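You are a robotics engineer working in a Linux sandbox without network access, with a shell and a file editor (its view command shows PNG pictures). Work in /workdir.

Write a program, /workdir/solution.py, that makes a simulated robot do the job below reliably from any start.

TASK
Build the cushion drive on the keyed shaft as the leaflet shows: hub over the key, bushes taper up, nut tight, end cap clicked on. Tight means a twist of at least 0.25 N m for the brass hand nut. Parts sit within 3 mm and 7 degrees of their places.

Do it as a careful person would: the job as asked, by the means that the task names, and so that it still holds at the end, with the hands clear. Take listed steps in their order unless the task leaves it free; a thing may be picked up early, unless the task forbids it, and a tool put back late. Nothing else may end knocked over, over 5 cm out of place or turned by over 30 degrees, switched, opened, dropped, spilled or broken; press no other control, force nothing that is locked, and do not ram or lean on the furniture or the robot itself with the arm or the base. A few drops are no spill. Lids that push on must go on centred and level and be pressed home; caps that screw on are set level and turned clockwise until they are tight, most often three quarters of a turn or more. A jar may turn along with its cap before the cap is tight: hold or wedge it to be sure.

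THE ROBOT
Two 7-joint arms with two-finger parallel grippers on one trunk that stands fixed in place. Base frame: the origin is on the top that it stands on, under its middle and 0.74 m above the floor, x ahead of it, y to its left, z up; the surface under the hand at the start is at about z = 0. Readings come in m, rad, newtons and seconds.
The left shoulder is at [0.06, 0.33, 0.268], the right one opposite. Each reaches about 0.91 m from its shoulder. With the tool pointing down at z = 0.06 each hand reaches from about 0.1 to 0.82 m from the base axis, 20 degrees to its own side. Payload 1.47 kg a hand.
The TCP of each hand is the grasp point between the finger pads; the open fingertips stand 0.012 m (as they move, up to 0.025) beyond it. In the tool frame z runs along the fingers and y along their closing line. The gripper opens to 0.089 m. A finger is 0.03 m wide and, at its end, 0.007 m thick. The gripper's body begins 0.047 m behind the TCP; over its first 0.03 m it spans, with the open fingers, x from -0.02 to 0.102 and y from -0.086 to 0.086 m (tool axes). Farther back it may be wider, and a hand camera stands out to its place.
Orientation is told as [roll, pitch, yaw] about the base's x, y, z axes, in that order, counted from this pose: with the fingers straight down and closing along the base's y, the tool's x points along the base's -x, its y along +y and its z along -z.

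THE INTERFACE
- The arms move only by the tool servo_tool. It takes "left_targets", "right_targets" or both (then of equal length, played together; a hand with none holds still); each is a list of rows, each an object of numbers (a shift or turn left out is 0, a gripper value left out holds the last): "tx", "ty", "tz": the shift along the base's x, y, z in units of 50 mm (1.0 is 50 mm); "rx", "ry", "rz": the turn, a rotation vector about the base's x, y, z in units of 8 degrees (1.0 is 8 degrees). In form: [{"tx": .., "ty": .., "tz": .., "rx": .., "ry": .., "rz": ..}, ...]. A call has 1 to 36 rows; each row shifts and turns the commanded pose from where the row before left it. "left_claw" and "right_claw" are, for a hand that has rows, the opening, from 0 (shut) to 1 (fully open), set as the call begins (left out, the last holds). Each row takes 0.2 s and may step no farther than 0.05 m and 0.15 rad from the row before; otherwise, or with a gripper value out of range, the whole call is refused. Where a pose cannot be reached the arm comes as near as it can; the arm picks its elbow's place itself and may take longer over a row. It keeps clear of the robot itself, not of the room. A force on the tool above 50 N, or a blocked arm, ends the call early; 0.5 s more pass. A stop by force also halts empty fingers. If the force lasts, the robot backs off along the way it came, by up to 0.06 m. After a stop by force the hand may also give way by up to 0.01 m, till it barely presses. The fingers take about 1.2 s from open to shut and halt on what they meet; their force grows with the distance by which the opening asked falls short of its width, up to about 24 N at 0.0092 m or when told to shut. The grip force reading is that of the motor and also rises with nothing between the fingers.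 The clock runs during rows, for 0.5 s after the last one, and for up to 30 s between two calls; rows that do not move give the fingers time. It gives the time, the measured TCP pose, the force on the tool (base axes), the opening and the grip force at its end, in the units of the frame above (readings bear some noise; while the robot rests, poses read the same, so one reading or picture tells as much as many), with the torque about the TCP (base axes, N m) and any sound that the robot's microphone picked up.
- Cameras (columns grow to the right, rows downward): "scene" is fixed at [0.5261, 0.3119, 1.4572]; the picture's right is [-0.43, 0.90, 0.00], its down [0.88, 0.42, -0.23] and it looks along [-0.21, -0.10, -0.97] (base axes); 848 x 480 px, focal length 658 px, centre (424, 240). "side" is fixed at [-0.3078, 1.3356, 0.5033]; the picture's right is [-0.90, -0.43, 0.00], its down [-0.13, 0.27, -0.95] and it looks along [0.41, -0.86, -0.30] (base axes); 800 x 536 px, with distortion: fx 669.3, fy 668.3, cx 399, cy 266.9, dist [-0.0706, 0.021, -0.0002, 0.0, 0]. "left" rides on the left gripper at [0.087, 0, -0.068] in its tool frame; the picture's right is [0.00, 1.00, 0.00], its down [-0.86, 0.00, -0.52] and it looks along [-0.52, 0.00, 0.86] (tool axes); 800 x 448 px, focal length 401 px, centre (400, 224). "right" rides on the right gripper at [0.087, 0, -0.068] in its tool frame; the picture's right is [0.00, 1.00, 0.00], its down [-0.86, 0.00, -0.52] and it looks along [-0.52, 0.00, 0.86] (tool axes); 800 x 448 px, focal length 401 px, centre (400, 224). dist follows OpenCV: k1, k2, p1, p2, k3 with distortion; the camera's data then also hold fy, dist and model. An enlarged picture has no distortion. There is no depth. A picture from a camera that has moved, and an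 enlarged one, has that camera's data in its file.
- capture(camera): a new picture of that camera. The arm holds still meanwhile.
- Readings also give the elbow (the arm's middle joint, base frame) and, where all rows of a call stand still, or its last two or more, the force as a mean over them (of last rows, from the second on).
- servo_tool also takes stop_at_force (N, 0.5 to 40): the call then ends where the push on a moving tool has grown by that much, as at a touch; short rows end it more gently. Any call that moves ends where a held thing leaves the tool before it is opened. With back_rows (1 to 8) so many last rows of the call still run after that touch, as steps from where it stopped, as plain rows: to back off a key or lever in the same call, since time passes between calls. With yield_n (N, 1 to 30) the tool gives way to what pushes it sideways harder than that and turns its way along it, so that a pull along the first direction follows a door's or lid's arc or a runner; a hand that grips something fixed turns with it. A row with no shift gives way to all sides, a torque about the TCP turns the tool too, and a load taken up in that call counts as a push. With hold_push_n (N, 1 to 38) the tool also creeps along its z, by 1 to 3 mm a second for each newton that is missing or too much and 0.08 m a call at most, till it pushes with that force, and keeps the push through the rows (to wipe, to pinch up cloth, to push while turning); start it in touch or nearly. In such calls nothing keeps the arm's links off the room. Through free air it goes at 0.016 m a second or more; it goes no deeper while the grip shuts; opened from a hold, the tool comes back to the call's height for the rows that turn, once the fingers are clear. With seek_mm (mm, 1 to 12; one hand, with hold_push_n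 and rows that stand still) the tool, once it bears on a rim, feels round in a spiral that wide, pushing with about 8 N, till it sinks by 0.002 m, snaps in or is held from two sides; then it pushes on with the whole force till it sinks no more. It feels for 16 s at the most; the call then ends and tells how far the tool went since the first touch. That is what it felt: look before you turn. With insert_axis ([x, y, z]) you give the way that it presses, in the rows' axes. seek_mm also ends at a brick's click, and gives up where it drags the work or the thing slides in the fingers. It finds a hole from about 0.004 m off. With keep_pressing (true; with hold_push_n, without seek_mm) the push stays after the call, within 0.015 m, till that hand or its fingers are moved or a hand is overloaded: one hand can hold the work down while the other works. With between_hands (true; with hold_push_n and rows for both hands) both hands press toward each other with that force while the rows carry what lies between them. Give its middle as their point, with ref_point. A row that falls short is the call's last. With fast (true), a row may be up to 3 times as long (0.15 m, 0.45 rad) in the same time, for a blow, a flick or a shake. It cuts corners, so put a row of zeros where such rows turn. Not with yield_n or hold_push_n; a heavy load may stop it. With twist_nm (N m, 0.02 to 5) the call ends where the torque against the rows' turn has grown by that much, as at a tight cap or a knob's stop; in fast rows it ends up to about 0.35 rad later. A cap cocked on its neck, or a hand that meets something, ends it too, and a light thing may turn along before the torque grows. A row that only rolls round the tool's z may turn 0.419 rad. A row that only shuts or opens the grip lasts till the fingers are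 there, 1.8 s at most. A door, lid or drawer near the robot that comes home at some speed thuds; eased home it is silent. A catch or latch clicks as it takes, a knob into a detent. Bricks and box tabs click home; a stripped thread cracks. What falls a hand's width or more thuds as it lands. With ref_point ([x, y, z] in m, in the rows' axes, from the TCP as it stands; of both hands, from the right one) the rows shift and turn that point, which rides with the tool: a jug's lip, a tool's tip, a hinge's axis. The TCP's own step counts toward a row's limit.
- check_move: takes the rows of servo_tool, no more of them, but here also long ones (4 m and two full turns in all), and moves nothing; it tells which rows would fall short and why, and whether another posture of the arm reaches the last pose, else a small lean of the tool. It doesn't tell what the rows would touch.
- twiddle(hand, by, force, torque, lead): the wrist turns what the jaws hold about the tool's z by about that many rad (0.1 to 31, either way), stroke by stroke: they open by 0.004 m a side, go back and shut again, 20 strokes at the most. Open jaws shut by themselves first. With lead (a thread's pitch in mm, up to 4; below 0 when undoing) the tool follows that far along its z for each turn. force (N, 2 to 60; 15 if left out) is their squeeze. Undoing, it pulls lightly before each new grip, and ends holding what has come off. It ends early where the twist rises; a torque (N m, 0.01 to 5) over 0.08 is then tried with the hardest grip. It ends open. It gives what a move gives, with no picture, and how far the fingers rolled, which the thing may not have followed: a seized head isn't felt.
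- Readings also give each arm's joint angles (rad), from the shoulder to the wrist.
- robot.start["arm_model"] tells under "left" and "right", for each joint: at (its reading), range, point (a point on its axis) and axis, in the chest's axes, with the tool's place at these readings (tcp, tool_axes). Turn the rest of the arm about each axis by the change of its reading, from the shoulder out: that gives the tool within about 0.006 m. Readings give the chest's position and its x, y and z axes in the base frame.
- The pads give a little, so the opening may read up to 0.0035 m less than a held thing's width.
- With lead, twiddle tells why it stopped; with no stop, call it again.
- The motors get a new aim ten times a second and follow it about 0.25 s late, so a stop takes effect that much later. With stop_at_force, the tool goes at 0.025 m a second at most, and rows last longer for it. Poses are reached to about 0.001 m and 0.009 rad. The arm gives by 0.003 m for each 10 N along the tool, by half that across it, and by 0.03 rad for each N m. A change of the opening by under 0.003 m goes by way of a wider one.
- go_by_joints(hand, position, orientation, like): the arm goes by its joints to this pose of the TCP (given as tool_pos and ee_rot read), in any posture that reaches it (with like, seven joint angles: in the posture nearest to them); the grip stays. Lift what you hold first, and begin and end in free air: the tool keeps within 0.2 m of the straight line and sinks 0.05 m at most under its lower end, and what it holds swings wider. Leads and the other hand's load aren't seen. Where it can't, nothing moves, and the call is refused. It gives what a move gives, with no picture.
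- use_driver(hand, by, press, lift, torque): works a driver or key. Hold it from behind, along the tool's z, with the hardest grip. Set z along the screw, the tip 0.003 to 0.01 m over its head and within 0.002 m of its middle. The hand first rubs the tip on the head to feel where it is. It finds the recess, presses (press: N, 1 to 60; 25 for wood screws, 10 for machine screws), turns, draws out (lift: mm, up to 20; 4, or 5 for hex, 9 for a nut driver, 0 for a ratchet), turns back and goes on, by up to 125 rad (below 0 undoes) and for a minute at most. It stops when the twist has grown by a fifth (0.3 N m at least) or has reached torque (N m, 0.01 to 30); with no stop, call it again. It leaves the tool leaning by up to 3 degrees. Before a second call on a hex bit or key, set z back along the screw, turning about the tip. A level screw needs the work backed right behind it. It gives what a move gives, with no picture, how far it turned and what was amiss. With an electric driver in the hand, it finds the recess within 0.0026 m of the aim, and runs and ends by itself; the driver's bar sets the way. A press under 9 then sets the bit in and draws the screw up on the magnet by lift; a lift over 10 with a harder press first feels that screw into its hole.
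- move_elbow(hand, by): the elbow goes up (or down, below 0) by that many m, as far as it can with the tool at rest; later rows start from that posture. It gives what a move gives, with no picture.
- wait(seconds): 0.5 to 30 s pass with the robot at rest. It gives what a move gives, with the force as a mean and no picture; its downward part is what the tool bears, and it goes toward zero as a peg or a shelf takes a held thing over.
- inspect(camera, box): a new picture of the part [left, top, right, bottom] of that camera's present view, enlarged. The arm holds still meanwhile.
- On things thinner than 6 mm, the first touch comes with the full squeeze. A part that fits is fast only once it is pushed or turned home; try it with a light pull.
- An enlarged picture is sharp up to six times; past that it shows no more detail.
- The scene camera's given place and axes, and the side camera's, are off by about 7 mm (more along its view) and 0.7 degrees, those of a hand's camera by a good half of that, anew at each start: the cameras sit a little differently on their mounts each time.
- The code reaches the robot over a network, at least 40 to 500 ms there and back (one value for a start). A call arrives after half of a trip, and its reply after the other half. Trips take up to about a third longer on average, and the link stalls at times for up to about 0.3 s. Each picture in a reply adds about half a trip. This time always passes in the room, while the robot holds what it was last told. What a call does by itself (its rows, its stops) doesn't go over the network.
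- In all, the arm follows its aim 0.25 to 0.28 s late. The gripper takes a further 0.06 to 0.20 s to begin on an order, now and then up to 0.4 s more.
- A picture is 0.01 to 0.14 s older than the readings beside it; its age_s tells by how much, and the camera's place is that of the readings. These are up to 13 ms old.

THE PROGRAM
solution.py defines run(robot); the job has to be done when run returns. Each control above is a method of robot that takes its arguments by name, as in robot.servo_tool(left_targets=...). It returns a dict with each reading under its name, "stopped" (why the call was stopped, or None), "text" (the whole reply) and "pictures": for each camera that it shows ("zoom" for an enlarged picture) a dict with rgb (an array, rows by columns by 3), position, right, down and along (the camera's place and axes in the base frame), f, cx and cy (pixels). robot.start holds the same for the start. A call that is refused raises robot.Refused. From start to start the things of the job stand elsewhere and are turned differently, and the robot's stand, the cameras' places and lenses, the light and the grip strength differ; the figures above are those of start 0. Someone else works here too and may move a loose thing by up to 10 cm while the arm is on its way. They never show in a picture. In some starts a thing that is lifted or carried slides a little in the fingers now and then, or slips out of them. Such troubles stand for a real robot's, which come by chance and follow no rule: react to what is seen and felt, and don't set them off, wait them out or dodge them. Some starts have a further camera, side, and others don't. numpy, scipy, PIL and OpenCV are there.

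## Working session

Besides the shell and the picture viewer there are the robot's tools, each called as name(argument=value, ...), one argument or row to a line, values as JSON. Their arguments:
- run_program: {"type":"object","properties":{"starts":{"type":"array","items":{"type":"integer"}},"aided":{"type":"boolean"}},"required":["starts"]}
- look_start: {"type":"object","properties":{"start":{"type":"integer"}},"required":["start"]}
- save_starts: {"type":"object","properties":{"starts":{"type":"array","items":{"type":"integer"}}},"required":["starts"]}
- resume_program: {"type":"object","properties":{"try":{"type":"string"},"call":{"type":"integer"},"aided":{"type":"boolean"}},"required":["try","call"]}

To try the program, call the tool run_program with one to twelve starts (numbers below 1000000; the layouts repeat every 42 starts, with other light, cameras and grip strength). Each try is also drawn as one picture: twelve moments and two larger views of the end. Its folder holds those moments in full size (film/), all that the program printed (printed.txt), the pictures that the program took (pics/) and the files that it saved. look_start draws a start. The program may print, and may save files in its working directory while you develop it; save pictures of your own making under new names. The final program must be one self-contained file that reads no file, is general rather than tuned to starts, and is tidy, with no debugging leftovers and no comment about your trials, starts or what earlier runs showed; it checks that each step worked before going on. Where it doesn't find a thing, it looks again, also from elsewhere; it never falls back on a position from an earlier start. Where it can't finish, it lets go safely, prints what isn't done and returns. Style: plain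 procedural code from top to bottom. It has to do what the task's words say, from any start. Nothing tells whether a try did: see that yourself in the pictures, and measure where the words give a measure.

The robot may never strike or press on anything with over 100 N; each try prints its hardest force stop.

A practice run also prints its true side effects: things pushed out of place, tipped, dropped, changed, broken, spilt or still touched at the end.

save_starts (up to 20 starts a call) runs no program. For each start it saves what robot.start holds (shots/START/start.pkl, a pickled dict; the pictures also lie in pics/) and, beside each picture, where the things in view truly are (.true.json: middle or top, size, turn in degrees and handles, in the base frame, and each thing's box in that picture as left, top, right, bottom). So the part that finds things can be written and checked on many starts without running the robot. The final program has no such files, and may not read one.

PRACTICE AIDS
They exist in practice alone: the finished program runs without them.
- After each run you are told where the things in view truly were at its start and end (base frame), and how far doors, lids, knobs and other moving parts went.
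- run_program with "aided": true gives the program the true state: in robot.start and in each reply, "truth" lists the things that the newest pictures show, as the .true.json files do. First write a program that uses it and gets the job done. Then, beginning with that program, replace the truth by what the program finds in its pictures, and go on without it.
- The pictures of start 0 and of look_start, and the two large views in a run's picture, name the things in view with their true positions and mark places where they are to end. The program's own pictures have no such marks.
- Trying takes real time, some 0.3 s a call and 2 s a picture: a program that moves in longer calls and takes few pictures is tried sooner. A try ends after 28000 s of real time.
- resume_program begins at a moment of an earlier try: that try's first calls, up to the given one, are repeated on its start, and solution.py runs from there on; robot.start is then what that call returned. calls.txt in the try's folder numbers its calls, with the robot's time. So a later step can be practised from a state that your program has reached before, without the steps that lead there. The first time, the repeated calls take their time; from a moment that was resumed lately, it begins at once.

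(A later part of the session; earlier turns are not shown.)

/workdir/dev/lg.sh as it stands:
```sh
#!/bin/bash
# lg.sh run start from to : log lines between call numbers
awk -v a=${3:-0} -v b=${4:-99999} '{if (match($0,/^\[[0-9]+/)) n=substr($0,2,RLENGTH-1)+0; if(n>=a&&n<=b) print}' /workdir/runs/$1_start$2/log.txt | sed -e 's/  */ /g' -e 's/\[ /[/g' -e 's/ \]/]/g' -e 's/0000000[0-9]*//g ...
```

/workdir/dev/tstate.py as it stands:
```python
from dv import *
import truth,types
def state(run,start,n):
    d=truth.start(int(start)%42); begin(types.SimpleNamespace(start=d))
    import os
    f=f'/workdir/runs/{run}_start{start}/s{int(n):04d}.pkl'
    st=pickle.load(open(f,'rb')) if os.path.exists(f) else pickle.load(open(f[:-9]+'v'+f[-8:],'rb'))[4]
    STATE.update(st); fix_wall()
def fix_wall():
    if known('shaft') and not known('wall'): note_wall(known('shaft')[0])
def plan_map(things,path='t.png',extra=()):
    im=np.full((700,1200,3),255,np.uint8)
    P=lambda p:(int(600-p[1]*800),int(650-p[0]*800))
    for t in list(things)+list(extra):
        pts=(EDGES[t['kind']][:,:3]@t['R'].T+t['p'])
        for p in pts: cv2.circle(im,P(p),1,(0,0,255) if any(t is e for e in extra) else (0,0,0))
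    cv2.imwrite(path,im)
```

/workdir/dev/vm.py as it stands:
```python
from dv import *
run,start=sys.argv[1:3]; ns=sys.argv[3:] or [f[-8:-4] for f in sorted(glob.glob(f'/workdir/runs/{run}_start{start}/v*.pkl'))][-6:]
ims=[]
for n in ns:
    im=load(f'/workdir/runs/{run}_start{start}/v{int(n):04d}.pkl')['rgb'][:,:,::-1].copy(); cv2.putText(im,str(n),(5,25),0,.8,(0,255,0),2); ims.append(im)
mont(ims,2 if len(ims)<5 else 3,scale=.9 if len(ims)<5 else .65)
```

run_program(
  starts=[290,262,265,304,252,271,263],
)

```text
start 290: the program ran to its end; ended at 1314 s after 468 calls; force stops 0; side effects: none; picture: runs/037_start290/film.png
truly, at the start (base frame, m): small steel hub middle [0.224, 0.201, 0.023], turned 151.0 degrees; drive pin middle [0.42, 0.064, 0.008], turned -172.0 degrees; red rubber bush middle [0.439, 0.235, 0.011], turned -78.0 degrees; drive pin middle [0.172, 0.314, 0.018], turned 29.0 degrees; red rubber bush middle [0.371, -0.099, 0.011], turned 158.0 degrees; drive pin middle [0.379, 0.434, 0.018], turned 59.0 degrees; red rubber bush middle [0.369, -0.279, 0.011], turned 130.0 degrees; drive pin middle [0.505, 0.294, 0.018], turned -178.0 degrees; red rubber bush middle [0.346, -0.215, 0.011], turned 114.0 degrees; drive pin middle [0.365, 0.308, 0.018], turned 0.0 degrees; red rubber bush middle [0.437, -0.055, 0.011], turned 130.0 degrees; drive pin middle [0.201, 0.073, 0.018], turned 40.0 degrees; red rubber bush middle [0.417, -0.106, 0.011], turned 157.0 degrees; bronze bearing sleeve middle [0.271, 0.337, 0.019], turned -11.0 degrees; blue pulley middle [0.161, -0.082, 0.016], turned -35.0 degrees; thick steel washer middle [0.182, -0.351, 0.004], turned -50.0 degrees
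truly, at the end (base frame, m): small steel hub middle [0.307, 0.171, 0.032], turned -159.0 degrees; drive pin middle [0.42, 0.064, 0.008], turned -172.0 degrees; red rubber bush middle [0.439, 0.235, 0.011], turned -78.0 degrees; drive pin middle [0.172, 0.314, 0.018], turned 29.0 degrees; red rubber bush middle [0.371, -0.099, 0.011], turned 158.0 degrees; drive pin middle [0.379, 0.434, 0.018], turned 59.0 degrees; red rubber bush middle [0.369, -0.279, 0.011], turned 130.0 degrees; drive pin middle [0.505, 0.294, 0.018], turned -178.0 degrees; red rubber bush middle [0.346, -0.215, 0.011], turned 114.0 degrees; drive pin middle [0.365, 0.308, 0.018], turned 0.0 degrees; red rubber bush middle [0.437, -0.055, 0.011], turned 130.0 degrees; drive pin middle [0.201, 0.073, 0.018], turned 40.0 degrees; red rubber bush middle [0.417, -0.106, 0.011], turned 157.0 degrees; bronze bearing sleeve middle [0.271, 0.337, 0.019], turned -11.0 degrees; blue pulley middle [0.161, -0.082, 0.016], turned -35.0 degrees; thick steel washer middle [0.182, -0.351, 0.004], turned -50.0 degrees
Not done: hub, pin, bush, sleeve, pulley, washer, spacer, nut, cap; a hub could not be fitted.
snapped False 1314 s, real 1787

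start 262: the program ran to its end; ended at 1154 s after 588 calls; force stops 0; side effects: none; picture: runs/037_start262/film.png
truly, at the start (base frame, m): small steel hub middle [0.14, 0.056, 0.023], turned 8.0 degrees; drive pin middle [-0.077, 0.054, 0.018], turned 97.0 degrees; red rubber bush middle [0.599, -0.192, 0.011], turned 109.0 degrees; drive pin middle [0.421, -0.282, 0.018], turned 93.0 degrees; red rubber bush middle [0.186, -0.15, 0.011], turned -1.0 degrees; drive pin middle [0.006, 0.092, 0.018], turned -7.0 degrees; red rubber bush middle [0.677, -0.277, 0.011], turned -155.0 degrees; drive pin middle [0.477, -0.195, 0.018], turned 88.0 degrees; red rubber bush middle [0.46, -0.144, 0.011], turned 90.0 degrees; drive pin middle [0.192, -0.088, 0.018], turned 158.0 degrees; red rubber bush middle [0.508, -0.357, 0.011], turned -13.0 degrees; drive pin middle [0.531, -0.133, 0.018], turned -136.0 degrees; red rubber bush middle [0.615, -0.32, 0.011], turned -61.0 degrees; bronze bearing sleeve middle [-0.037, 0.16, 0.019], turned 164.0 degrees; blue pulley middle [0.255, -0.374, 0.016], turned -151.0 degrees; thick steel washer middle [0.588, -0.484, 0.004], turned 122.0 degrees
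truly, at the end (base frame, m): small steel hub middle [0.318, -0.177, 0.051], turned -47.0 degrees; drive pin middle [0.289, -0.147, 0.046], turned 152.0 degrees; red rubber bush middle [0.33, -0.137, 0.051], turned 120.0 degrees; drive pin middle [0.33, -0.137, 0.046], turned 113.0 degrees; red rubber bush middle [0.289, -0.147, 0.051], turned 16.0 degrees; drive pin middle [0.277, -0.187, 0.046], turned 41.0 degrees; red rubber bush middle [0.278, -0.187, 0.051], turned -128.0 degrees; drive pin middle [0.306, -0.217, 0.046], turned 98.0 degrees; red rubber bush middle [0.359, -0.167, 0.051], turned 93.0 degrees; drive pin middle [0.359, -0.168, 0.046], turned 124.0 degrees; red rubber bush middle [0.347, -0.208, 0.051], turned 19.0 degrees; drive pin middle [0.347, -0.208, 0.046], turned -129.0 degrees; red rubber bush middle [0.307, -0.218, 0.051], turned -48.0 degrees; bronze bearing sleeve middle [0.318, -0.177, 0.055], turned 89.0 degrees; blue pulley middle [0.318, -0.177, 0.057], turned -105.0 degrees; thick steel washer middle [0.318, -0.177, 0.078], turned 168.0 degrees
The nut is tight: 0.45 N m.
The drive is built.
snapped True 1154 s, real 1568

start 265: the program ran to its end; ended at 1361 s after 645 calls; force stops 0; side effects: none; picture: runs/037_start265/film.png
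truly, at the start (base frame, m): small steel hub middle [0.048, 0.169, 0.023], turned -35.0 degrees; drive pin middle [0.42, 0.403, 0.018], turned 39.0 degrees; red rubber bush middle [0.393, -0.073, 0.011], turned 14.0 degrees; drive pin middle [0.227, 0.326, 0.018], turned -93.0 degrees; red rubber bush middle [0.383, 0.042, 0.011], turned -9.0 degrees; drive pin middle [0.094, 0.489, 0.018], turned 59.0 degrees; red rubber bush middle [0.5, -0.194, 0.011], turned -160.0 degrees; drive pin middle [0.174, 0.21, 0.018], turned -23.0 degrees; red rubber bush middle [0.314, 0.219, 0.011], turned 92.0 degrees; drive pin middle [0.369, 0.101, 0.018], turned -74.0 degrees; red rubber bush middle [0.451, 0.079, 0.011], turned 5.0 degrees; drive pin middle [0.436, -0.126, 0.018], turned 130.0 degrees; red rubber bush middle [0.432, -0.201, 0.011], turned 93.0 degrees; bronze bearing sleeve middle [0.301, 0.411, 0.019], turned 54.0 degrees; blue pulley middle [0.262, -0.108, 0.016], turned 80.0 degrees; thick steel washer middle [0.119, -0.223, 0.004], turned 136.0 degrees
truly, at the end (base frame, m): small steel hub middle [0.25, 0.1, 0.051], turned -89.0 degrees; drive pin middle [0.286, 0.08, 0.046], turned -10.0 degrees; red rubber bush middle [0.214, 0.079, 0.051], turned 4.0 degrees; drive pin middle [0.213, 0.121, 0.046], turned -85.0 degrees; red rubber bush middle [0.25, 0.058, 0.051], turned -27.0 degrees; drive pin middle [0.286, 0.122, 0.046], turned -54.0 degrees; red rubber bush middle [0.213, 0.121, 0.051], turned -102.0 degrees; drive pin middle [0.214, 0.079, 0.046], turned -52.0 degrees; red rubber bush middle [0.286, 0.079, 0.051], turned 69.0 degrees; drive pin middle [0.25, 0.058, 0.046], turned -101.0 degrees; red rubber bush middle [0.286, 0.121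, 0.051], turned -7.0 degrees; drive pin middle [0.249, 0.142, 0.046], turned 174.0 degrees; red rubber bush middle [0.249, 0.142, 0.051], turned 149.0 degrees; bronze bearing sleeve middle [0.25, 0.1, 0.055], turned -9.0 degrees; blue pulley middle [0.25, 0.1, 0.057], turned 90.0 degrees; thick steel washer middle [0.25, 0.1, 0.078], turned 60.0 degrees
The nut is tight: 0.37 N m.
The drive is built.
snapped True 1361 s, real 1788

start 304: the program ran to its end; ended at 1121 s after 583 calls; force stops 0; side effects: none; picture: runs/037_start304/film.png
truly, at the start (base frame, m): small steel hub middle [0.14, 0.056, 0.023], turned 8.0 degrees; red rubber bush middle [0.599, -0.192, 0.011], turned 109.0 degrees; drive pin middle [0.421, -0.282, 0.018], turned 93.0 degrees; red rubber bush middle [0.186, -0.15, 0.011], turned -1.0 degrees; drive pin middle [0.006, 0.092, 0.018], turned -7.0 degrees; red rubber bush middle [0.677, -0.277, 0.011], turned -155.0 degrees; drive pin middle [0.477, -0.195, 0.018], turned 88.0 degrees; red rubber bush middle [0.46, -0.144, 0.011], turned 90.0 degrees; drive pin middle [0.192, -0.088, 0.018], turned 158.0 degrees; red rubber bush middle [0.508, -0.357, 0.011], turned -13.0 degrees; drive pin middle [0.531, -0.133, 0.018], turned -136.0 degrees; red rubber bush middle [0.615, -0.32, 0.011], turned -61.0 degrees; bronze bearing sleeve middle [-0.037, 0.16, 0.019], turned 164.0 degrees; blue pulley middle [0.255, -0.374, 0.016], turned -151.0 degrees; thick steel washer middle [0.588, -0.484, 0.004], turned 122.0 degrees; black spacer middle [0.466, -0.515, 0.008], turned -151.0 degrees
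truly, at the end (base frame, m): small steel hub middle [0.318, -0.177, 0.051], turned -46.0 degrees; drive pin middle [0.289, -0.147, 0.046], turned 168.0 degrees; red rubber bush middle [0.307, -0.218, 0.051], turned 110.0 degrees; drive pin middle [0.33, -0.137, 0.046], turned 124.0 degrees; red rubber bush middle [0.33, -0.137, 0.051], turned 19.0 degrees; drive pin middle [0.278, -0.187, 0.046], turned 34.0 degrees; red rubber bush middle [0.277, -0.188, 0.051], turned -130.0 degrees; drive pin middle [0.307, -0.218, 0.046], turned 124.0 degrees; red rubber bush middle [0.359, -0.167, 0.051], turned 97.0 degrees; drive pin middle [0.359, -0.167, 0.046], turned 130.0 degrees; red rubber bush middle [0.347, -0.207, 0.051], turned 23.0 degrees; drive pin middle [0.347, -0.208, 0.046], turned -130.0 degrees; red rubber bush middle [0.289, -0.147, 0.051], turned -15.0 degrees; bronze bearing sleeve middle [0.318, -0.177, 0.055], turned 90.0 degrees; blue pulley middle [0.318, -0.177, 0.057], turned -105.0 degrees; thick steel washer middle [0.318, -0.176, 0.078], turned 168.0 degrees
The nut is tight: 0.34 N m.
The drive is built.
snapped True 1120 s, real 1602

start 252: the program ran to its end; ended at 1044 s after 542 calls; force stops 0; side effects: none; picture: runs/037_start252/film.png
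truly, at the start (base frame, m): small steel hub middle [0.106, 0.191, 0.023], turned -137.0 degrees; drive pin middle [0.414, 0.071, 0.018], turned 148.0 degrees; red rubber bush middle [0.369, 0.349, 0.011], turned 19.0 degrees; drive pin middle [0.504, 0.329, 0.018], turned -37.0 degrees; red rubber bush middle [0.376, 0.015, 0.011], turned 22.0 degrees; drive pin middle [0.354, 0.5, 0.018], turned 110.0 degrees; red rubber bush middle [0.474, 0.075, 0.011], turned 148.0 degrees; drive pin middle [0.096, 0.411, 0.018], turned -54.0 degrees; red rubber bush middle [0.19, 0.082, 0.011], turned 65.0 degrees; drive pin middle [0.23, 0.557, 0.018], turned -100.0 degrees; red rubber bush middle [0.292, 0.304, 0.011], turned 107.0 degrees; drive pin middle [0.518, 0.185, 0.018], turned -168.0 degrees; red rubber bush middle [0.352, -0.177, 0.011], turned -124.0 degrees; bronze bearing sleeve middle [0.395, 0.6, 0.019], turned 110.0 degrees; blue pulley middle [0.219, -0.032, 0.016], turned 13.0 degrees; thick steel washer middle [0.136, -0.204, 0.004], turned 18.0 degrees
truly, at the end (base frame, m): small steel hub middle [0.3, 0.15, 0.051], turned -90.0 degrees; drive pin middle [0.264, 0.129, 0.046], turned 139.0 degrees; red rubber bush middle [0.337, 0.129, 0.051], turned -44.0 degrees; drive pin middle [0.3, 0.192, 0.046], turned -57.0 degrees; red rubber bush middle [0.264, 0.129, 0.051], turned 24.0 degrees; drive pin middle [0.337, 0.129, 0.046], turned 50.0 degrees; red rubber bush middle [0.3, 0.192, 0.051], turned 150.0 degrees; drive pin middle [0.337, 0.171, 0.046], turned -147.0 degrees; red rubber bush middle [0.3, 0.108, 0.051], turned 84.0 degrees; drive pin middle [0.301, 0.108, 0.046], turned 161.0 degrees; red rubber bush middle [0.337, 0.171,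 0.051], turned 83.0 degrees; drive pin middle [0.264, 0.171, 0.046], turned 172.0 degrees; red rubber bush middle [0.264, 0.171, 0.051], turned -103.0 degrees; bronze bearing sleeve middle [0.301, 0.15, 0.055], turned 40.0 degrees; blue pulley middle [0.301, 0.15, 0.057], turned 30.0 degrees; thick steel washer middle [0.3, 0.15, 0.079], turned 140.0 degrees
The nut is tight: 0.43 N m.
The drive is built.
snapped True 1044 s, real 1469

start 271: the program ran to its end; ended at 1066 s after 586 calls; force stops 0; side effects: none; picture: runs/037_start271/film.png
truly, at the start (base frame, m): small steel hub middle [0.283, 0.195, 0.023], turned 176.0 degrees; drive pin middle [0.16, 0.372, 0.008], turned -57.0 degrees; red rubber bush middle [0.448, 0.085, 0.011], turned 22.0 degrees; drive pin middle [0.546, 0.359, 0.018], turned 13.0 degrees; red rubber bush middle [0.389, 0.008, 0.011], turned -142.0 degrees; drive pin middle [0.201, 0.09, 0.008], turned 123.0 degrees; red rubber bush middle [0.12, -0.198, 0.011], turned 111.0 degrees; drive pin middle [0.326, 0.497, 0.018], turned -77.0 degrees; red rubber bush middle [0.451, 0.198, 0.011], turned -118.0 degrees; drive pin middle [0.055, 0.243, 0.018], turned -99.0 degrees; red rubber bush middle [0.459, 0.028, 0.011], turned 141.0 degrees; drive pin middle [0.487, 0.37, 0.018], turned -155.0 degrees; red rubber bush middle [0.408, -0.231, 0.011], turned -22.0 degrees; bronze bearing sleeve middle [0.281, 0.407, 0.019], turned -22.0 degrees; blue pulley middle [0.322, -0.113, 0.016], turned -83.0 degrees; thick steel washer middle [0.469, -0.1, 0.004], turned -109.0 degrees
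truly, at the end (base frame, m): small steel hub middle [0.3, 0.05, 0.051], turned -88.0 degrees; drive pin middle [0.264, 0.029, 0.046], turned -94.0 degrees; red rubber bush middle [0.3, 0.092, 0.051], turned 19.0 degrees; drive pin middle [0.264, 0.07, 0.046], turned -54.0 degrees; red rubber bush middle [0.336, 0.072, 0.051], turned -142.0 degrees; drive pin middle [0.336, 0.072, 0.046], turned 43.0 degrees; red rubber bush middle [0.337, 0.03, 0.051], turned 14.0 degrees; drive pin middle [0.299, 0.092, 0.046], turned -149.0 degrees; red rubber bush middle [0.301, 0.008, 0.051], turned -176.0 degrees; drive pin middle [0.301, 0.008, 0.046], turned -100.0 degrees; red rubber bush middle [0.264, 0.071, 0.051], turned 162.0 degrees; drive pin middle [0.337, 0.03, 0.046], turned 161.0 degrees; red rubber bush middle [0.264, 0.029, 0.051], turned 21.0 degrees; bronze bearing sleeve middle [0.3, 0.051, 0.055], turned -100.0 degrees; blue pulley middle [0.3, 0.051, 0.057], turned -90.0 degrees; thick steel washer middle [0.3, 0.05, 0.078], turned -80.0 degrees
The nut is tight: 0.33 N m.
The drive is built.
snapped True 1066 s, real 1470

start 263: the program ran to its end; ended at 1056 s after 551 calls; force stops 0; side effects: none; picture: runs/037_start263/film.png
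truly, at the start (base frame, m): small steel hub middle [0.514, 0.297, 0.023], turned 171.0 degrees; drive pin middle [0.106, 0.11, 0.018], turned 143.0 degrees; red rubber bush middle [0.35, 0.138, 0.011], turned -130.0 degrees; drive pin middle [0.377, 0.356, 0.018], turned 20.0 degrees; red rubber bush middle [0.371, 0.078, 0.011], turned 78.0 degrees; drive pin middle [0.376, -0.017, 0.018], turned -64.0 degrees; red rubber bush middle [0.508, -0.208, 0.011], turned -104.0 degrees; drive pin middle [0.381, 0.019, 0.014], turned -83.0 degrees; red rubber bush middle [0.198, 0.046, 0.011], turned -29.0 degrees; drive pin middle [0.473, 0.039, 0.018], turned 98.0 degrees; red rubber bush middle [0.213, 0.092, 0.011], turned 92.0 degrees; drive pin middle [0.163, -0.055, 0.018], turned 125.0 degrees; red rubber bush middle [0.449, -0.394, 0.011], turned 52.0 degrees; bronze bearing sleeve middle [0.291, 0.294, 0.019], turned -121.0 degrees; blue pulley middle [0.407, -0.214, 0.016], turned 6.0 degrees; thick steel washer middle [0.312, -0.485, 0.004], turned 117.0 degrees
truly, at the end (base frame, m): small steel hub middle [0.3, -0.05, 0.051], turned -88.0 degrees; drive pin middle [0.263, -0.03, 0.046], turned 125.0 degrees; red rubber bush middle [0.265, -0.072, 0.051], turned -158.0 degrees; drive pin middle [0.265, -0.072, 0.046], turned -46.0 degrees; red rubber bush middle [0.337, -0.07, 0.051], turned 57.0 degrees; drive pin middle [0.337, -0.069, 0.046], turned -77.0 degrees; red rubber bush middle [0.301, -0.091, 0.051], turned -29.0 degrees; drive pin middle [0.299, -0.008, 0.046], turned -125.0 degrees; red rubber bush middle [0.299, -0.008, 0.051], turned -25.0 degrees; drive pin middle [0.302, -0.092, 0.046], turned 73.0 degrees; red rubber bush middle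 [0.263, -0.029, 0.051], turned 91.0 degrees; drive pin middle [0.336, -0.028, 0.046], turned 147.0 degrees; red rubber bush middle [0.336, -0.028, 0.051], turned 105.0 degrees; bronze bearing sleeve middle [0.3, -0.05, 0.055], turned -173.0 degrees; blue pulley middle [0.3, -0.049, 0.057], turned 31.0 degrees; thick steel washer middle [0.3, -0.05, 0.078], turned -167.0 degrees
The nut is tight: 0.40 N m.
The drive is built.
snapped True 1056 s, real 1461
```

```bash
cd /workdir/dev; python3 odd.py 037 290 | cut -c1-220 | head -50; W=220 ./lg.sh 037 290 69 130 | cut -c1-220
```

```text
== 290 seeks {}
   hub [92 192] <find_again> ['hub [295.7 208.6 0.] t 0.0 hd -175 yaw 60.5 m 0.61']
   hub [102 214] servo_tool stopped: stopped in row 18 (left hand): the held thing left the tool []
   hub [102 214] move left [0.299 0.05 0.201] SHORT err [8.9 65.1 2.2] [5. -7. -800.] F [-0.6 0.2 -0.9] w 0.0001 {'speed': 0.15}
   hub [114 236] <sightings_on_things> []
   hub [166 384] <find_again> ['hub [304.3 173.2 0.] t 0.0 hd -91 yaw 103.6 m 0.27']
   hub [170 410] <inspect_part> True hub [307. 167. 0.] t 0.0 hd 9 yaw 112.6 m 0.31 moved [2.6 -6.1 -0.] None
   hub [175 417] <inspect_part> False hub [307. 167. 0.] t 0.0 hd 9 yaw 112.6 m 0.31 moved [0. 0. 0.] None
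   hub [187 442] <sightings_on_things> []
   hub [217 537] <find_again> ['hub [358.1 698.2 52.8] t 90.0 hd 89 yaw 84.2 m 0.35']
   hub [221 564] <inspect_part> False hub [358.1 698.2 52.8] t 90.0 hd 89 yaw 84.2 m 0.35 moved [0. 0. 0.] None
   hub [232 587] <sightings_on_things> []
   hub [232 587] <find_again> ['hub [588.3 756.3 52.8] t 90.0 hd -98 yaw -88.4 m 0.38']
   hub [236 610] <inspect_part> False hub [588.3 756.3 52.8] t 90.0 hd -98 yaw -88.4 m 0.38 moved [0. 0. 0.] None
   hub [247 630] <sightings_on_things> []
   hub [278 713] <find_again> ['hub [116.4 695.6 52.8] t 90.0 hd 90 yaw 91.5 m 0.31']
   hub [282 742] <inspect_part> False hub [116.4 695.6 52.8] t 90.0 hd 90 yaw 91.5 m 0.31 moved [0. 0. 0.] None
   hub [293 761] <find_again> ['hub [452.2 691.4 52.8] t 90.0 hd 91 yaw 93.7 m 0.52']
   hub [297 782] <inspect_part> False hub [452.2 691.4 52.8] t 90.0 hd 91 yaw 93.7 m 0.52 moved [0. 0. 0.] None
   hub [308 803] <sightings_on_things> []
   hub [338 887] <find_again> ['hub [620.8 704.9 52.8] t 90.0 hd 89 yaw -1.3 m 0.32']
   hub [338 887] <choose_plan> hub left cost 3.94 open 0.060 lean 60 pick [0.6052 0.7285 0.0552] to hub [456.8 -180. 52.8] t 90.0 hd 0 yaw 0.0 m 0.00
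   hub [342 926] <inspect_part> False hub [620.8 704.9 52.8] t 90.0 hd 89 yaw -1.3 m 0.32 moved [0. 0. 0.] None
   hub [353 948] <sightings_on_things> []
   hub [406 1098] <find_again> ['hub [152.9 698.8 52.8] t 90.0 hd 89 yaw 89.6 m 0.30']
   hub [411 1129] <inspect_part> False hub [152.9 698.8 52.8] t 90.0 hd 89 yaw 89.6 m 0.30 moved [0. 0. 0.] None
   hub [422 1148] <sightings_on_things> []
   hub [422 1148] <find_again> ['hub [483.4 692.5 52.8] t 90.0 hd 89 yaw -91.6 m 0.50']
   hub [422 1148] <choose_plan> hub left cost 0.97 open 0.048 lean 0 pick [0.4839 0.732 0.0764] to hub [143.6 23.6 52.8] t 90.0 hd 45 yaw 45.0 m 0.00
   hub [426 1186] <inspect_part> False hub [483.4 692.5 52.8] t 90.0 hd 89 yaw -91.6 m 0.50 moved [0. 0. 0.] None
   hub [437 1204] <sightings_on_things> []
   hub [467 1290] <find_again> ['hub [306.6 698.3 52.8] t 90.0 hd 91 yaw 133.2 m 0.33']
[69 119] look right
[69 119] <study_bench 46.5s> {'left': array([0.0011, 0.0037, 0.0003, -0.0029, -0.004 , -0.0015]), 'right': array([0.0022, 0. , -0.0067, 0.0006, -0.005 , -0.0022]), 'scene': array([0., 0., 0., 0., 0., 0.])}
 shaft [299.5 49.7 -0.] tilt 0.0 hd 100 yaw -180.0 m 1.78
 wall [302.2 46.5 -0.] tilt 0.0 hd 0 yaw 0.0 m 0.00
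 leaflet [539.4 98. 0.] tilt 30.0 hd -0 yaw -0.1 m 2.96
 rack [409.5 250. 0.] tilt 0.0 hd 96 yaw 0.0 m 7.29
 pulley [160.7 -82.1 -0.] tilt 0.0 hd -157 yaw 55.1 m 0.77
 hub [224. 200.2 0.] tilt 0.0 hd 122 yaw 61.0 m 0.61
 washer [181.8 -351.6 0.] tilt 0.0 hd 70 yaw -0.0 m 0.72
 sleeve [270.4 331.9 -0.] tilt 0.0 hd 99 yaw 0.0 m 0.42
 cap [422.6 450.8 0.] tilt 0.0 hd 103 yaw -0.0 m 0.67
 nut [284. -227.4 0.] tilt 0.0 hd 44 yaw -0.0 m 0.70
 spacer [314.4 -103.5 -0.] tilt 0.0 hd -73 yaw 0.0 m 0.55
 bush [368.9 -279.2 0.] tilt 0.0 hd -167 yaw 0.0 m 0.73
 bush [346.1 -215.6 0.] tilt 0.0 hd 70 yaw -0.0 m 0.72
 bush [416.9 -106.2 0.] tilt 0.0 hd 72 yaw 0.0 m 0.70
 bush [371.2 -99.4 0.] tilt 0.0 hd 51 yaw -0.0 m 0.70
 bush [436.6 -55.4 0.] tilt 0.0 hd 20 yaw 0.0 m 0.70
 bush [438.7 234.7 -0.] tilt 0.0 hd 24 yaw 0.0 m 0.67
 pin [200.2 73.2 0.] tilt 0.0 hd 13 yaw 0.0 m 0.69
 pin [378.7 434. -0.] tilt 0.0 hd 33 yaw -0.0 m 0.56
 pin [364.9 307.9 -0.] tilt 0.0 hd -34 yaw -0.0 m 0.51
 pin [504.6 292.9 -0.] tilt 0.0 hd -170 yaw 0.0 m 0.49
 pin [171.9 313.1 -0.] tilt 0.0 hd -72 yaw 0.0 m 0.49
 pin [419. 81. 10.3] tilt 97.0 hd -87 yaw 92.7 m 0.32
[69 119] CHECKPOINT hub
[69 119] <choose_plan 2.5s> hub left cost 1.64 open 0.048 lean 10 pick [0.2271 0.1972 0.059] to drive
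[70 154] gbj right [0.06 -0.77 0.42] ok err [-0.7 -0.3 -0.4] [2. -3. 5.] F [0.5 -0.4 -0.2] w 0.0887 
[71 158] gbj left [0.236 0.189 0.21] ok err [-0. 0.1 -0.5] [6. 2. 0.] F [0.4 0.4 0.6] w 0.0889 
[72 160] move left [0.236 0.189 0.128] ok err [0.4 0.3 0.4] [-4. -4. 1.] F [-0.5 0.1 -1.] w 0.0476 {'width': 0.048} 
[74 162] look left
[74 162] <inspect_part 0.6s> True hub [223.9 200.6 -0.] tilt 0.0 hd 132 yaw 61.1 m 0.58 moved [-0.2 0.4 -0.] None
[76 165] move left [0.229 0.195 0.079] ok err [1.5 -0.8 0.4] [-2. -3. 2.] F [0. -0.1 0.1] w 0.0476 {'speed': 0.1} 
[77 166] move left [0.227 0.198 0.059] ok err [1.2 -0.8 1.] [-3. -3. 2.] F [0. -0.2 -0.6] w 0.0476 {'saf': 7} 
[78 167] move left [0.226 0.198 0.058] ok err [1.8 -0.9 0.9] [-3. -3. 2.] F [0.1 0. -0.2] w 0.0476 {'saf': 7} 
[79 169] move left [0.226 0.198 0.058] ok err [1.8 -0.9 0.9] [-3. -3. 2.] F [0.5 -0.3 0.3] w 0.0 {'width': 0} 
[80 171] move left [0.226 0.198 0.058] ok err [1.8 -0.9 0.8] [-3. -3. 2.] F [-0.6 0.1 0.1] w 0.0486 {'width': 0.048} 
[81 173] move left [0.236 0.189 0.128] ok err [1.5 0.9 1.6] [-5. -5. 2.] F [-0.7 -0.4 1.4] w 0.0486 {'speed': 0.1} 
[82 175] move left [0.237 0.19 0.21] ok err [1.3 0.5 2.] [-6. -6. -2.] F [0.7 -0.4 0.6] w 0.0486 
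[83 178] gbj left [0.234 0.218 0.221] ok err [-0. -0.6 0.2] [1. 2. 1.] F [-0.1 -0.2 -0.1] w 0.0486 
[84 180] move left [0.233 0.218 0.221] ok err [-0.4 -0.2 -0.1] [1. 3. 1.] F [-0.5 0. 0.3] w 0.0884 {'width': 0.089} 
[86 181] look left
[87 185] gbj left [0.215 0.207 0.241] ok err [-0.4 -0.1 -0.1] [1. 1. -0.] F [0.2 -0.4 -0.6] w 0.0884 
[89 186] look left
[90 190] gbj left [0.209 0.187 0.221] ok err [-0.1 0.1 0.3] [-3. 0. -2.] F [0.2 0.4 -0.6] w 0.0884 
[92 192] look left
[92 192] <find_again 1.9s> ['hub [295.7 208.6 0.] tilt 0.0 hd -175 yaw 60.5 m 0.61']
[92 192] CHECKPOINT hub
[92 192] <choose_plan 0.3s> hub left cost 0.96 open 0.048 lean 0 pick [0.2957 0.2086 0.0594] to drive
[93 196] gbj left [0.296 0.209 0.21] ok err [0.1 -0.4 -0.3] [2. 2. -4.] F [0.3 0. -0.6] w 0.0884 
[94 198] move left [0.296 0.209 0.129] ok err [0.7 0.4 -1.9] [-2. 2. 5.] F [0. 0.1 -0.6] w 0.0482 {'width': 0.048} 
[96 199] look left
[96 199] <inspect_part 0.6s> True hub [295.7 208.3 0.] tilt 0.0 hd 100 yaw 60.5 m 0.49 moved [0. -0.3 0.] None
[98 202] move left [0.296 0.208 0.079] ok err [0.7 0.8 -1.4] [-2. 2. 4.] F [-0.5 0.2 -0.1] w 0.0482 {'speed': 0.1} 
[99 204] move left [0.296 0.208 0.059] ok err [0.4 0.2 -0.6] [-2. -0. 4.] F [0.2 -0.2 -0.3] w 0.0482 {'saf': 7} 
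[100 206] move left [0.296 0.208 0.059] ok err [0.3 0.4 -0.5] [-2. -0. 4.] F [-0.5 -0.5 -0.3] w 0.034 {'width': 0} 
[101 208] move left [0.296 0.208 0.111] ok err [0.3 -0.2 0.3] [-4. -0. 4.] F [0.4 0.3 -6.9] w 0.034 {'speed': 0.1} 
[101 208] <plan_put 0.1s> lean 0 seat [0.2995 0.0497 0.0277]
[102 214] servo_tool stopped: stopped in row 18 (left hand): the held thing left the tool []
[102 214] move left [0.299 0.05 0.201] SHORT err [8.9 65.1 2.2] [5. -7. -800.] F [-0.6 0.2 -0.9] w 0.0001 {'speed': 0.15} 
[103 217] move left [0.308 0.115 0.204] ok err [-0.9 0.8 -0.3] [0. 0. 0.] F [-0.5 0. 0.3] w 0.0538 {'width': np.float64(0.054)} 
[104 219] move left [0.308 0.115 0.278] ok err [-0.5 1.9 -1.6] [-1. -2. -0.] F [-0.2 -0.2 1.1] w 0.0538 {'speed': 0.1} 
[105 223] gbj left [0.319 0.132 0.221] ok err [0.4 -0.3 0.1] [3. -1. 4.] F [0.7 -0.2 0.1] w 0.0538 
[106 225] move left [0.319 0.132 0.221] ok err [0.2 -0.1 -0.3] [-3. 4. -6.] F [0.3 0.4 0.8] w 0.089 {'width': 0.089} 
[108 226] look left
[109 230] gbj left [0.3 0.122 0.242] ok err [0.1 -0.2 0.1] [0. 5. -1.] F [0.3 -0.5 0.1] w 0.089 
[111 231] look left
[112 235] gbj left [0.293 0.102 0.221] ok err [-0.2 0.2 0.1] [-2. -2. -1.] F [-0.9 -0.5 0.3] w 0.089 
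[114 236] look left
[114 236] <sightings_on_things 17.3s> []
[115 266] gbj left [0.312 0.065 0.221] ok err [-0.3 -0.2 0.2] [-2. 4. -0.] F [-0.3 0.5 -0.7] w 0.089 
[117 267] look left
[118 271] gbj left [0.292 0.058 0.241] ok err [-0.1 0.4 -0.5] [2. -0. -2.] F [-0.2 0.5 0.4] w 0.089 
[120 272] look left
[121 276] gbj left [0.282 0.039 0.221] ok err [-0.2 0.5 -0.] [-3. -2. -1.] F [-0.6 0. -0.6] w 0.089 
[123 278] look left
[123 278] <sightings_on_things 15.1s> []
[124 309] gbj left [-0.062 0.632 0.298] ok err [-0.5 -0.3 -0.2] [-0. -3. 2.] F [0.1 -0.6 -0.2] w 0.089 
[126 311] look left
[127 313] gbj left [0.232 0.736 0.306] ok err [0.7 0.5 -0.2] [-1. 3. -1.] F [0.4 -0.6 0.1] w 0.089 
[129 315] look left
[130 317] gbj left [0.278 0.526 0.302] ok err [0.4 -0.5 0.3] [9. -4. -0.] F [0.3 -0.7 0.3] w 0.089 
```

```bash
cd /workdir/dev; python3 vm.py 037 290 108 111 114 117 120 123; cp t.png t_a.png; python3 vm.py 037 290 170 175 221 297
```

```text
(no output)
```

View /workdir/dev/t_a.png

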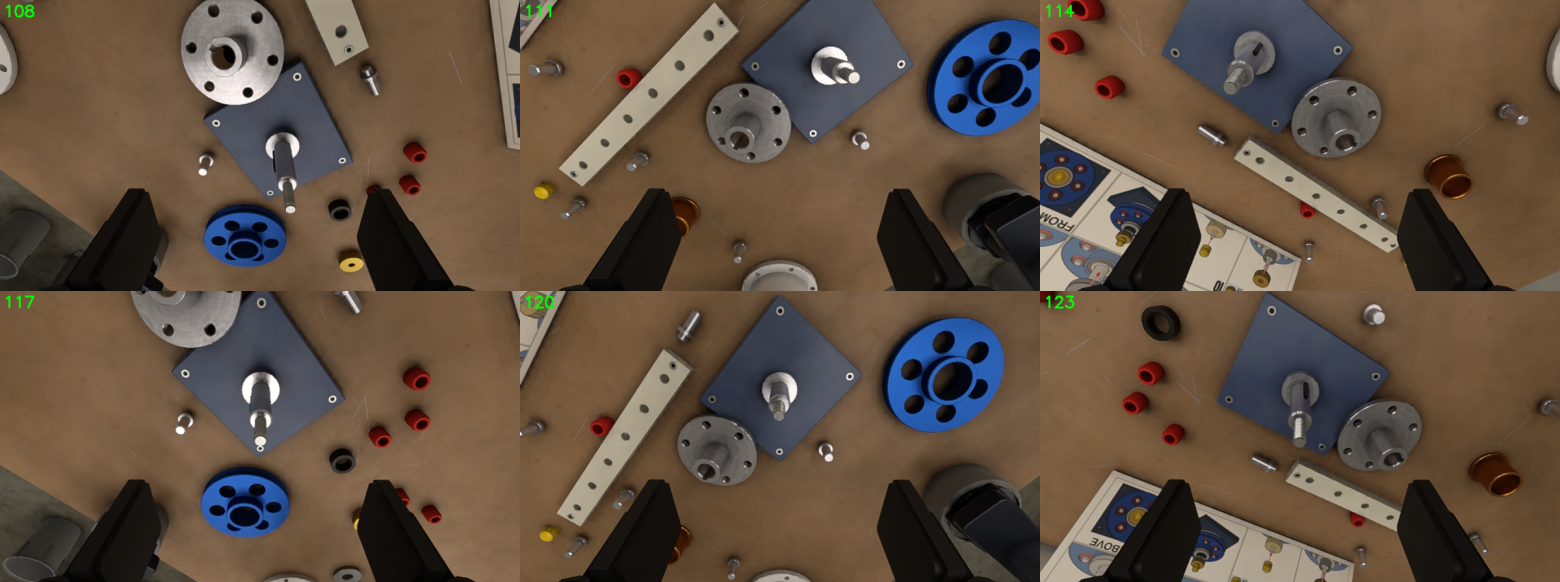

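View /workdir/dev/t.png

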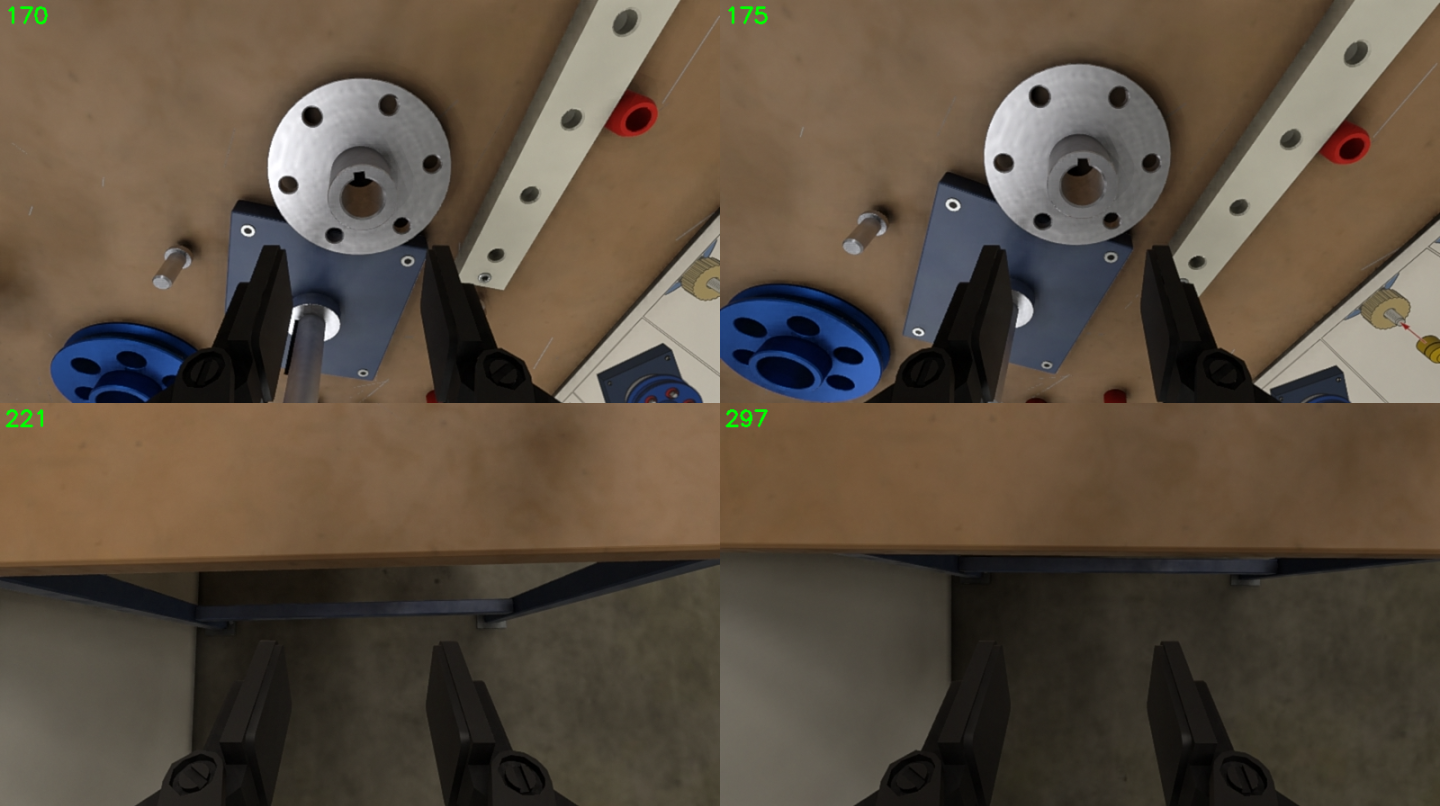

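```bash
cd /workdir/dev; cat p_inject.py; cat tfind.py; for r in 020 021 027 029 031 032 033 034 037; do for d in ../runs/${r}_start*; do awk -v d=$(basename $d) '/CHECKPOINT/{k=$NF} /left the tool/{l=$0; getline; print d, k, substr(l,index(l,"row"),7), $4,$5,$6,$7,$8,$9,$10,$11,$12,$13}' $d/log.txt; done; done | cut -c1-130; ls -d ../runs/0{20,21,27,29,31,32,33,34,37}_start* | wc -l
```

```text
RNG = np.random.default_rng()
INJECT = {"hub": .2, "pin": .2, "bush": .25, "sleeve": .4, "pulley": .3, "washer": .4, "spacer": .4, "nut": .4, "cap": .4}
_carry, _move2 = carry, move
def carry(hand, part, goal):
    if part.get("attempts") == 1 and not part.get("injected") and RNG.random() < INJECT[part["kind"]] * 0.85 ** DEV.get("drops", 0):
        DEV["drop"] = part
    part["injected"] = True
    r = _carry(hand, part, goal); DEV.pop("drop", None); return r
def move(hand, poses, *a, **k):
    part = DEV.pop("drop", None)
    if part is None: return _move2(hand, poses, *a, **k)
    DEV["drops"] = DEV.get("drops", 0) + 1
    n = max(len(poses) - int(RNG.integers(0, min(len(poses), 12))), 1)
    _move2(hand, poses[:n], *a, **k)
    log("NOTE inject", show(part), "of", n, len(poses))
    _move2(hand, poses[n:n + 3] or [STATE["aim"][hand]], speed=0.15, width=grip_width(part) + 0.012)
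    _move2(hand, [STATE["aim"][hand]], width=0)
    return False
"""replay find_again on saved views"""
from tstate import *
import sol,re
def cases(runs):
    for r in runs:
        for d in sorted(glob.glob(f'/workdir/runs/{r}_start*')):
            if not glob.glob(d+'/log.txt'): continue
            looks=[]
            for l in open(d+'/log.txt'):
                m=re.match(r'\[(\d+) ',l)
                if not m: continue
                if '] look ' in l: looks.append(int(m[1]))
                elif '<find_again' in l: yield r,d.split('start')[1],looks,l; looks=[]
                elif '] <' in l and 'sightings_on' not in l or 'CHECKPOINT' in l: looks=[]
class Out(Exception): pass
for r,s,looks,l in cases(sys.argv[1].split(',')):
    if not looks or len(sys.argv)>2 and s not in sys.argv[2:]: continue
    state(r,s,looks[0]); 
    STATE.update(pickle.load(open(f'/workdir/runs/{r}_start{s}/v{looks[0]:04d}.pkl','rb'))[4]); fix_wall()
    V=[load(f'/workdir/runs/{r}_start{s}/v{n:04d}.pkl') for n in looks]; truthl=V[-1]['truth'] or []
    kinds=[k for k in COUNT if len(known(k))<COUNT[k]]
    if not kinds or not STATE['misses']: continue
    kind=kinds[0]; n0=len(STATE['things']); used=[0]
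    def take(n):
        if used[0]>=len(V): raise Out
        used[0]+=n; return V[used[0]-n:used[0]]
    sol.look_at=lambda *a: take(3); sol.survey=lambda *a: take(7)
    t0=time.process_time()
    try: sol.find_again(kind,STATE['misses'][-1])
    except Out: pass
    new=STATE['things'][n0:]; off=''
    if new:
        c=[x for v in V for x in v['truth'] or [] if NAME.get(x['name'])==kind]
        if c: off=round(min(np.linalg.norm(x['centre']-middle(new[0])) for x in c)*1000,1)
    old=re.findall(r"'([^']*)'",l); old=re.sub(r' +',' ',old[-1]) if old else None
    print(r,s,looks[0],f'{used[0]}/{len(V)}',f'{time.process_time()-t0:.0f}s',re.sub(r' +',' ',str(new and show(new[0]))),new and new[0].get('seated'),'err',off,'| old m',old and old.split()[-1],flush=True)
020_start54 pulley row 3 ( left [ 0.265 -0.064 0.099] SHORT err [ 0.3 3.3
020_start64 hub row 9 ( left [ 0.299 -0.049 0.2 ] SHORT err [ 22.1
020_start73 pin row 7 ( right [ 0.355 -0.082 0.086] SHORT err [ 65.1 -10.6
027_start90 cap row 19  left [0.3 0. 0.172] SHORT err [ 22.6 181.8 -95.3]
027_start92 pulley row 3 ( left [0.282 0.077 0.099] SHORT err [-1.5 -0.3 -0.3] [1.
027_start92 nut row 1 ( left [0.283 0.077 0.06 ] SHORT err [129.3 228.2 19.5]
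027_start97 pin row 9 ( left [0.25 0.142 0.1 ] SHORT err [ 73.6 18.9
029_start111 sleeve row 9 ( left [0.304 0.044 0.192] SHORT err [-73.3 172.7 -95.5] [
029_start111 spacer row 16  right [0.3 0.051 0.172] SHORT err [ 7.1 -175.8 -95.
029_start117 pin row 18  left [0.264 0.016 0.098] SHORT err [-76.3 32.8 -9.8] [
029_start117 spacer row 1 ( right [0.3 0.05 0.17] SHORT err [ -0. -325.8 -89.2]
031_start183 pin row 14  left [0.242 0.016 0.088] SHORT err [-10.1 162.1 8.3] [
031_start183 bush row 10  left [0.337 0.028 0.113] SHORT err [ 1.9 -0.2 0.9]
031_start183 spacer row 20  right [0.3 0.05 0.172] SHORT err [ 57.5 -132.9 -93.5]
031_start189 pin row 4 ( left [0.217 0.219 0.1 ] SHORT err [207.1 351. -8.1]
031_start189 pin row 1 ( left [0.217 0.219 0.1 ] SHORT err [206.4 377.4 -3.7]
031_start189 sleeve row 15  left [0.25 0.2 0.193] SHORT err [ 15.3 188.1 -98.1]
031_start189 washer row 17  left [0.25 0.2 0.168] SHORT err [ 118.8 -213.8 -98.
032_start171 pin row 20  left [0.263 0.171 0.1 ] SHORT err [ -7.4 75.1
032_start171 spacer row 21  left [0.301 0.15 0.172] SHORT err [ 83.4 -68.5 -69.5]
032_start171 nut row 13  right [0.3 0.15 0.172] SHORT err [ 71. -225.4 -95.8]
032_start171 nut row 17  right [0.301 0.15 0.171] SHORT err [ 50.5 -79.7 -35.4]
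032_start173 pin row 19  left [ 0.253 -0.045 0.101] SHORT err [ 91.5 57.4
032_start173 bush row 21  right [0.251 0.046 0.115] SHORT err [-37.5 19.3 1.5] [
032_start173 pulley row 12  left [0.25 0.001 0.189] SHORT err [ 10. -97. -3.8]
032_start173 pulley row 13  right [ 0.382 -0.023 0.08 ] SHORT err [-66.5 -1.
032_start173 nut row 12  right [0.25 0.001 0.171] SHORT err [ 153.5 -132.2 -97.
032_start190 washer row 24  right [ 0.3 -0.056 0.171] SHORT err [ -28.8 -207.1
033_start181 spacer row 15  right [0.25 0.1 0.172] SHORT err [-29.3 -58.9 -27.2] [12.
034_start177 bush row 10  right [ 0.303 -0.043 0.114] SHORT err [ 29. -71.3
034_start177 washer row 3 ( right [ 0.292 -0.356 0.077] SHORT err [1.4 0.5 0.7]
034_start178 bush row 22  right [ 0.288 -0.147 0.113] SHORT err [ -0.7 65.
034_start178 sleeve row 1 ( left [ 0.315 -0.175 0.194] SHORT err [-356. 325.3 -90.
037_start290 hub row 18  left [0.299 0.05 0.201] SHORT err [ 8.9 65.1 2.2]
68
```

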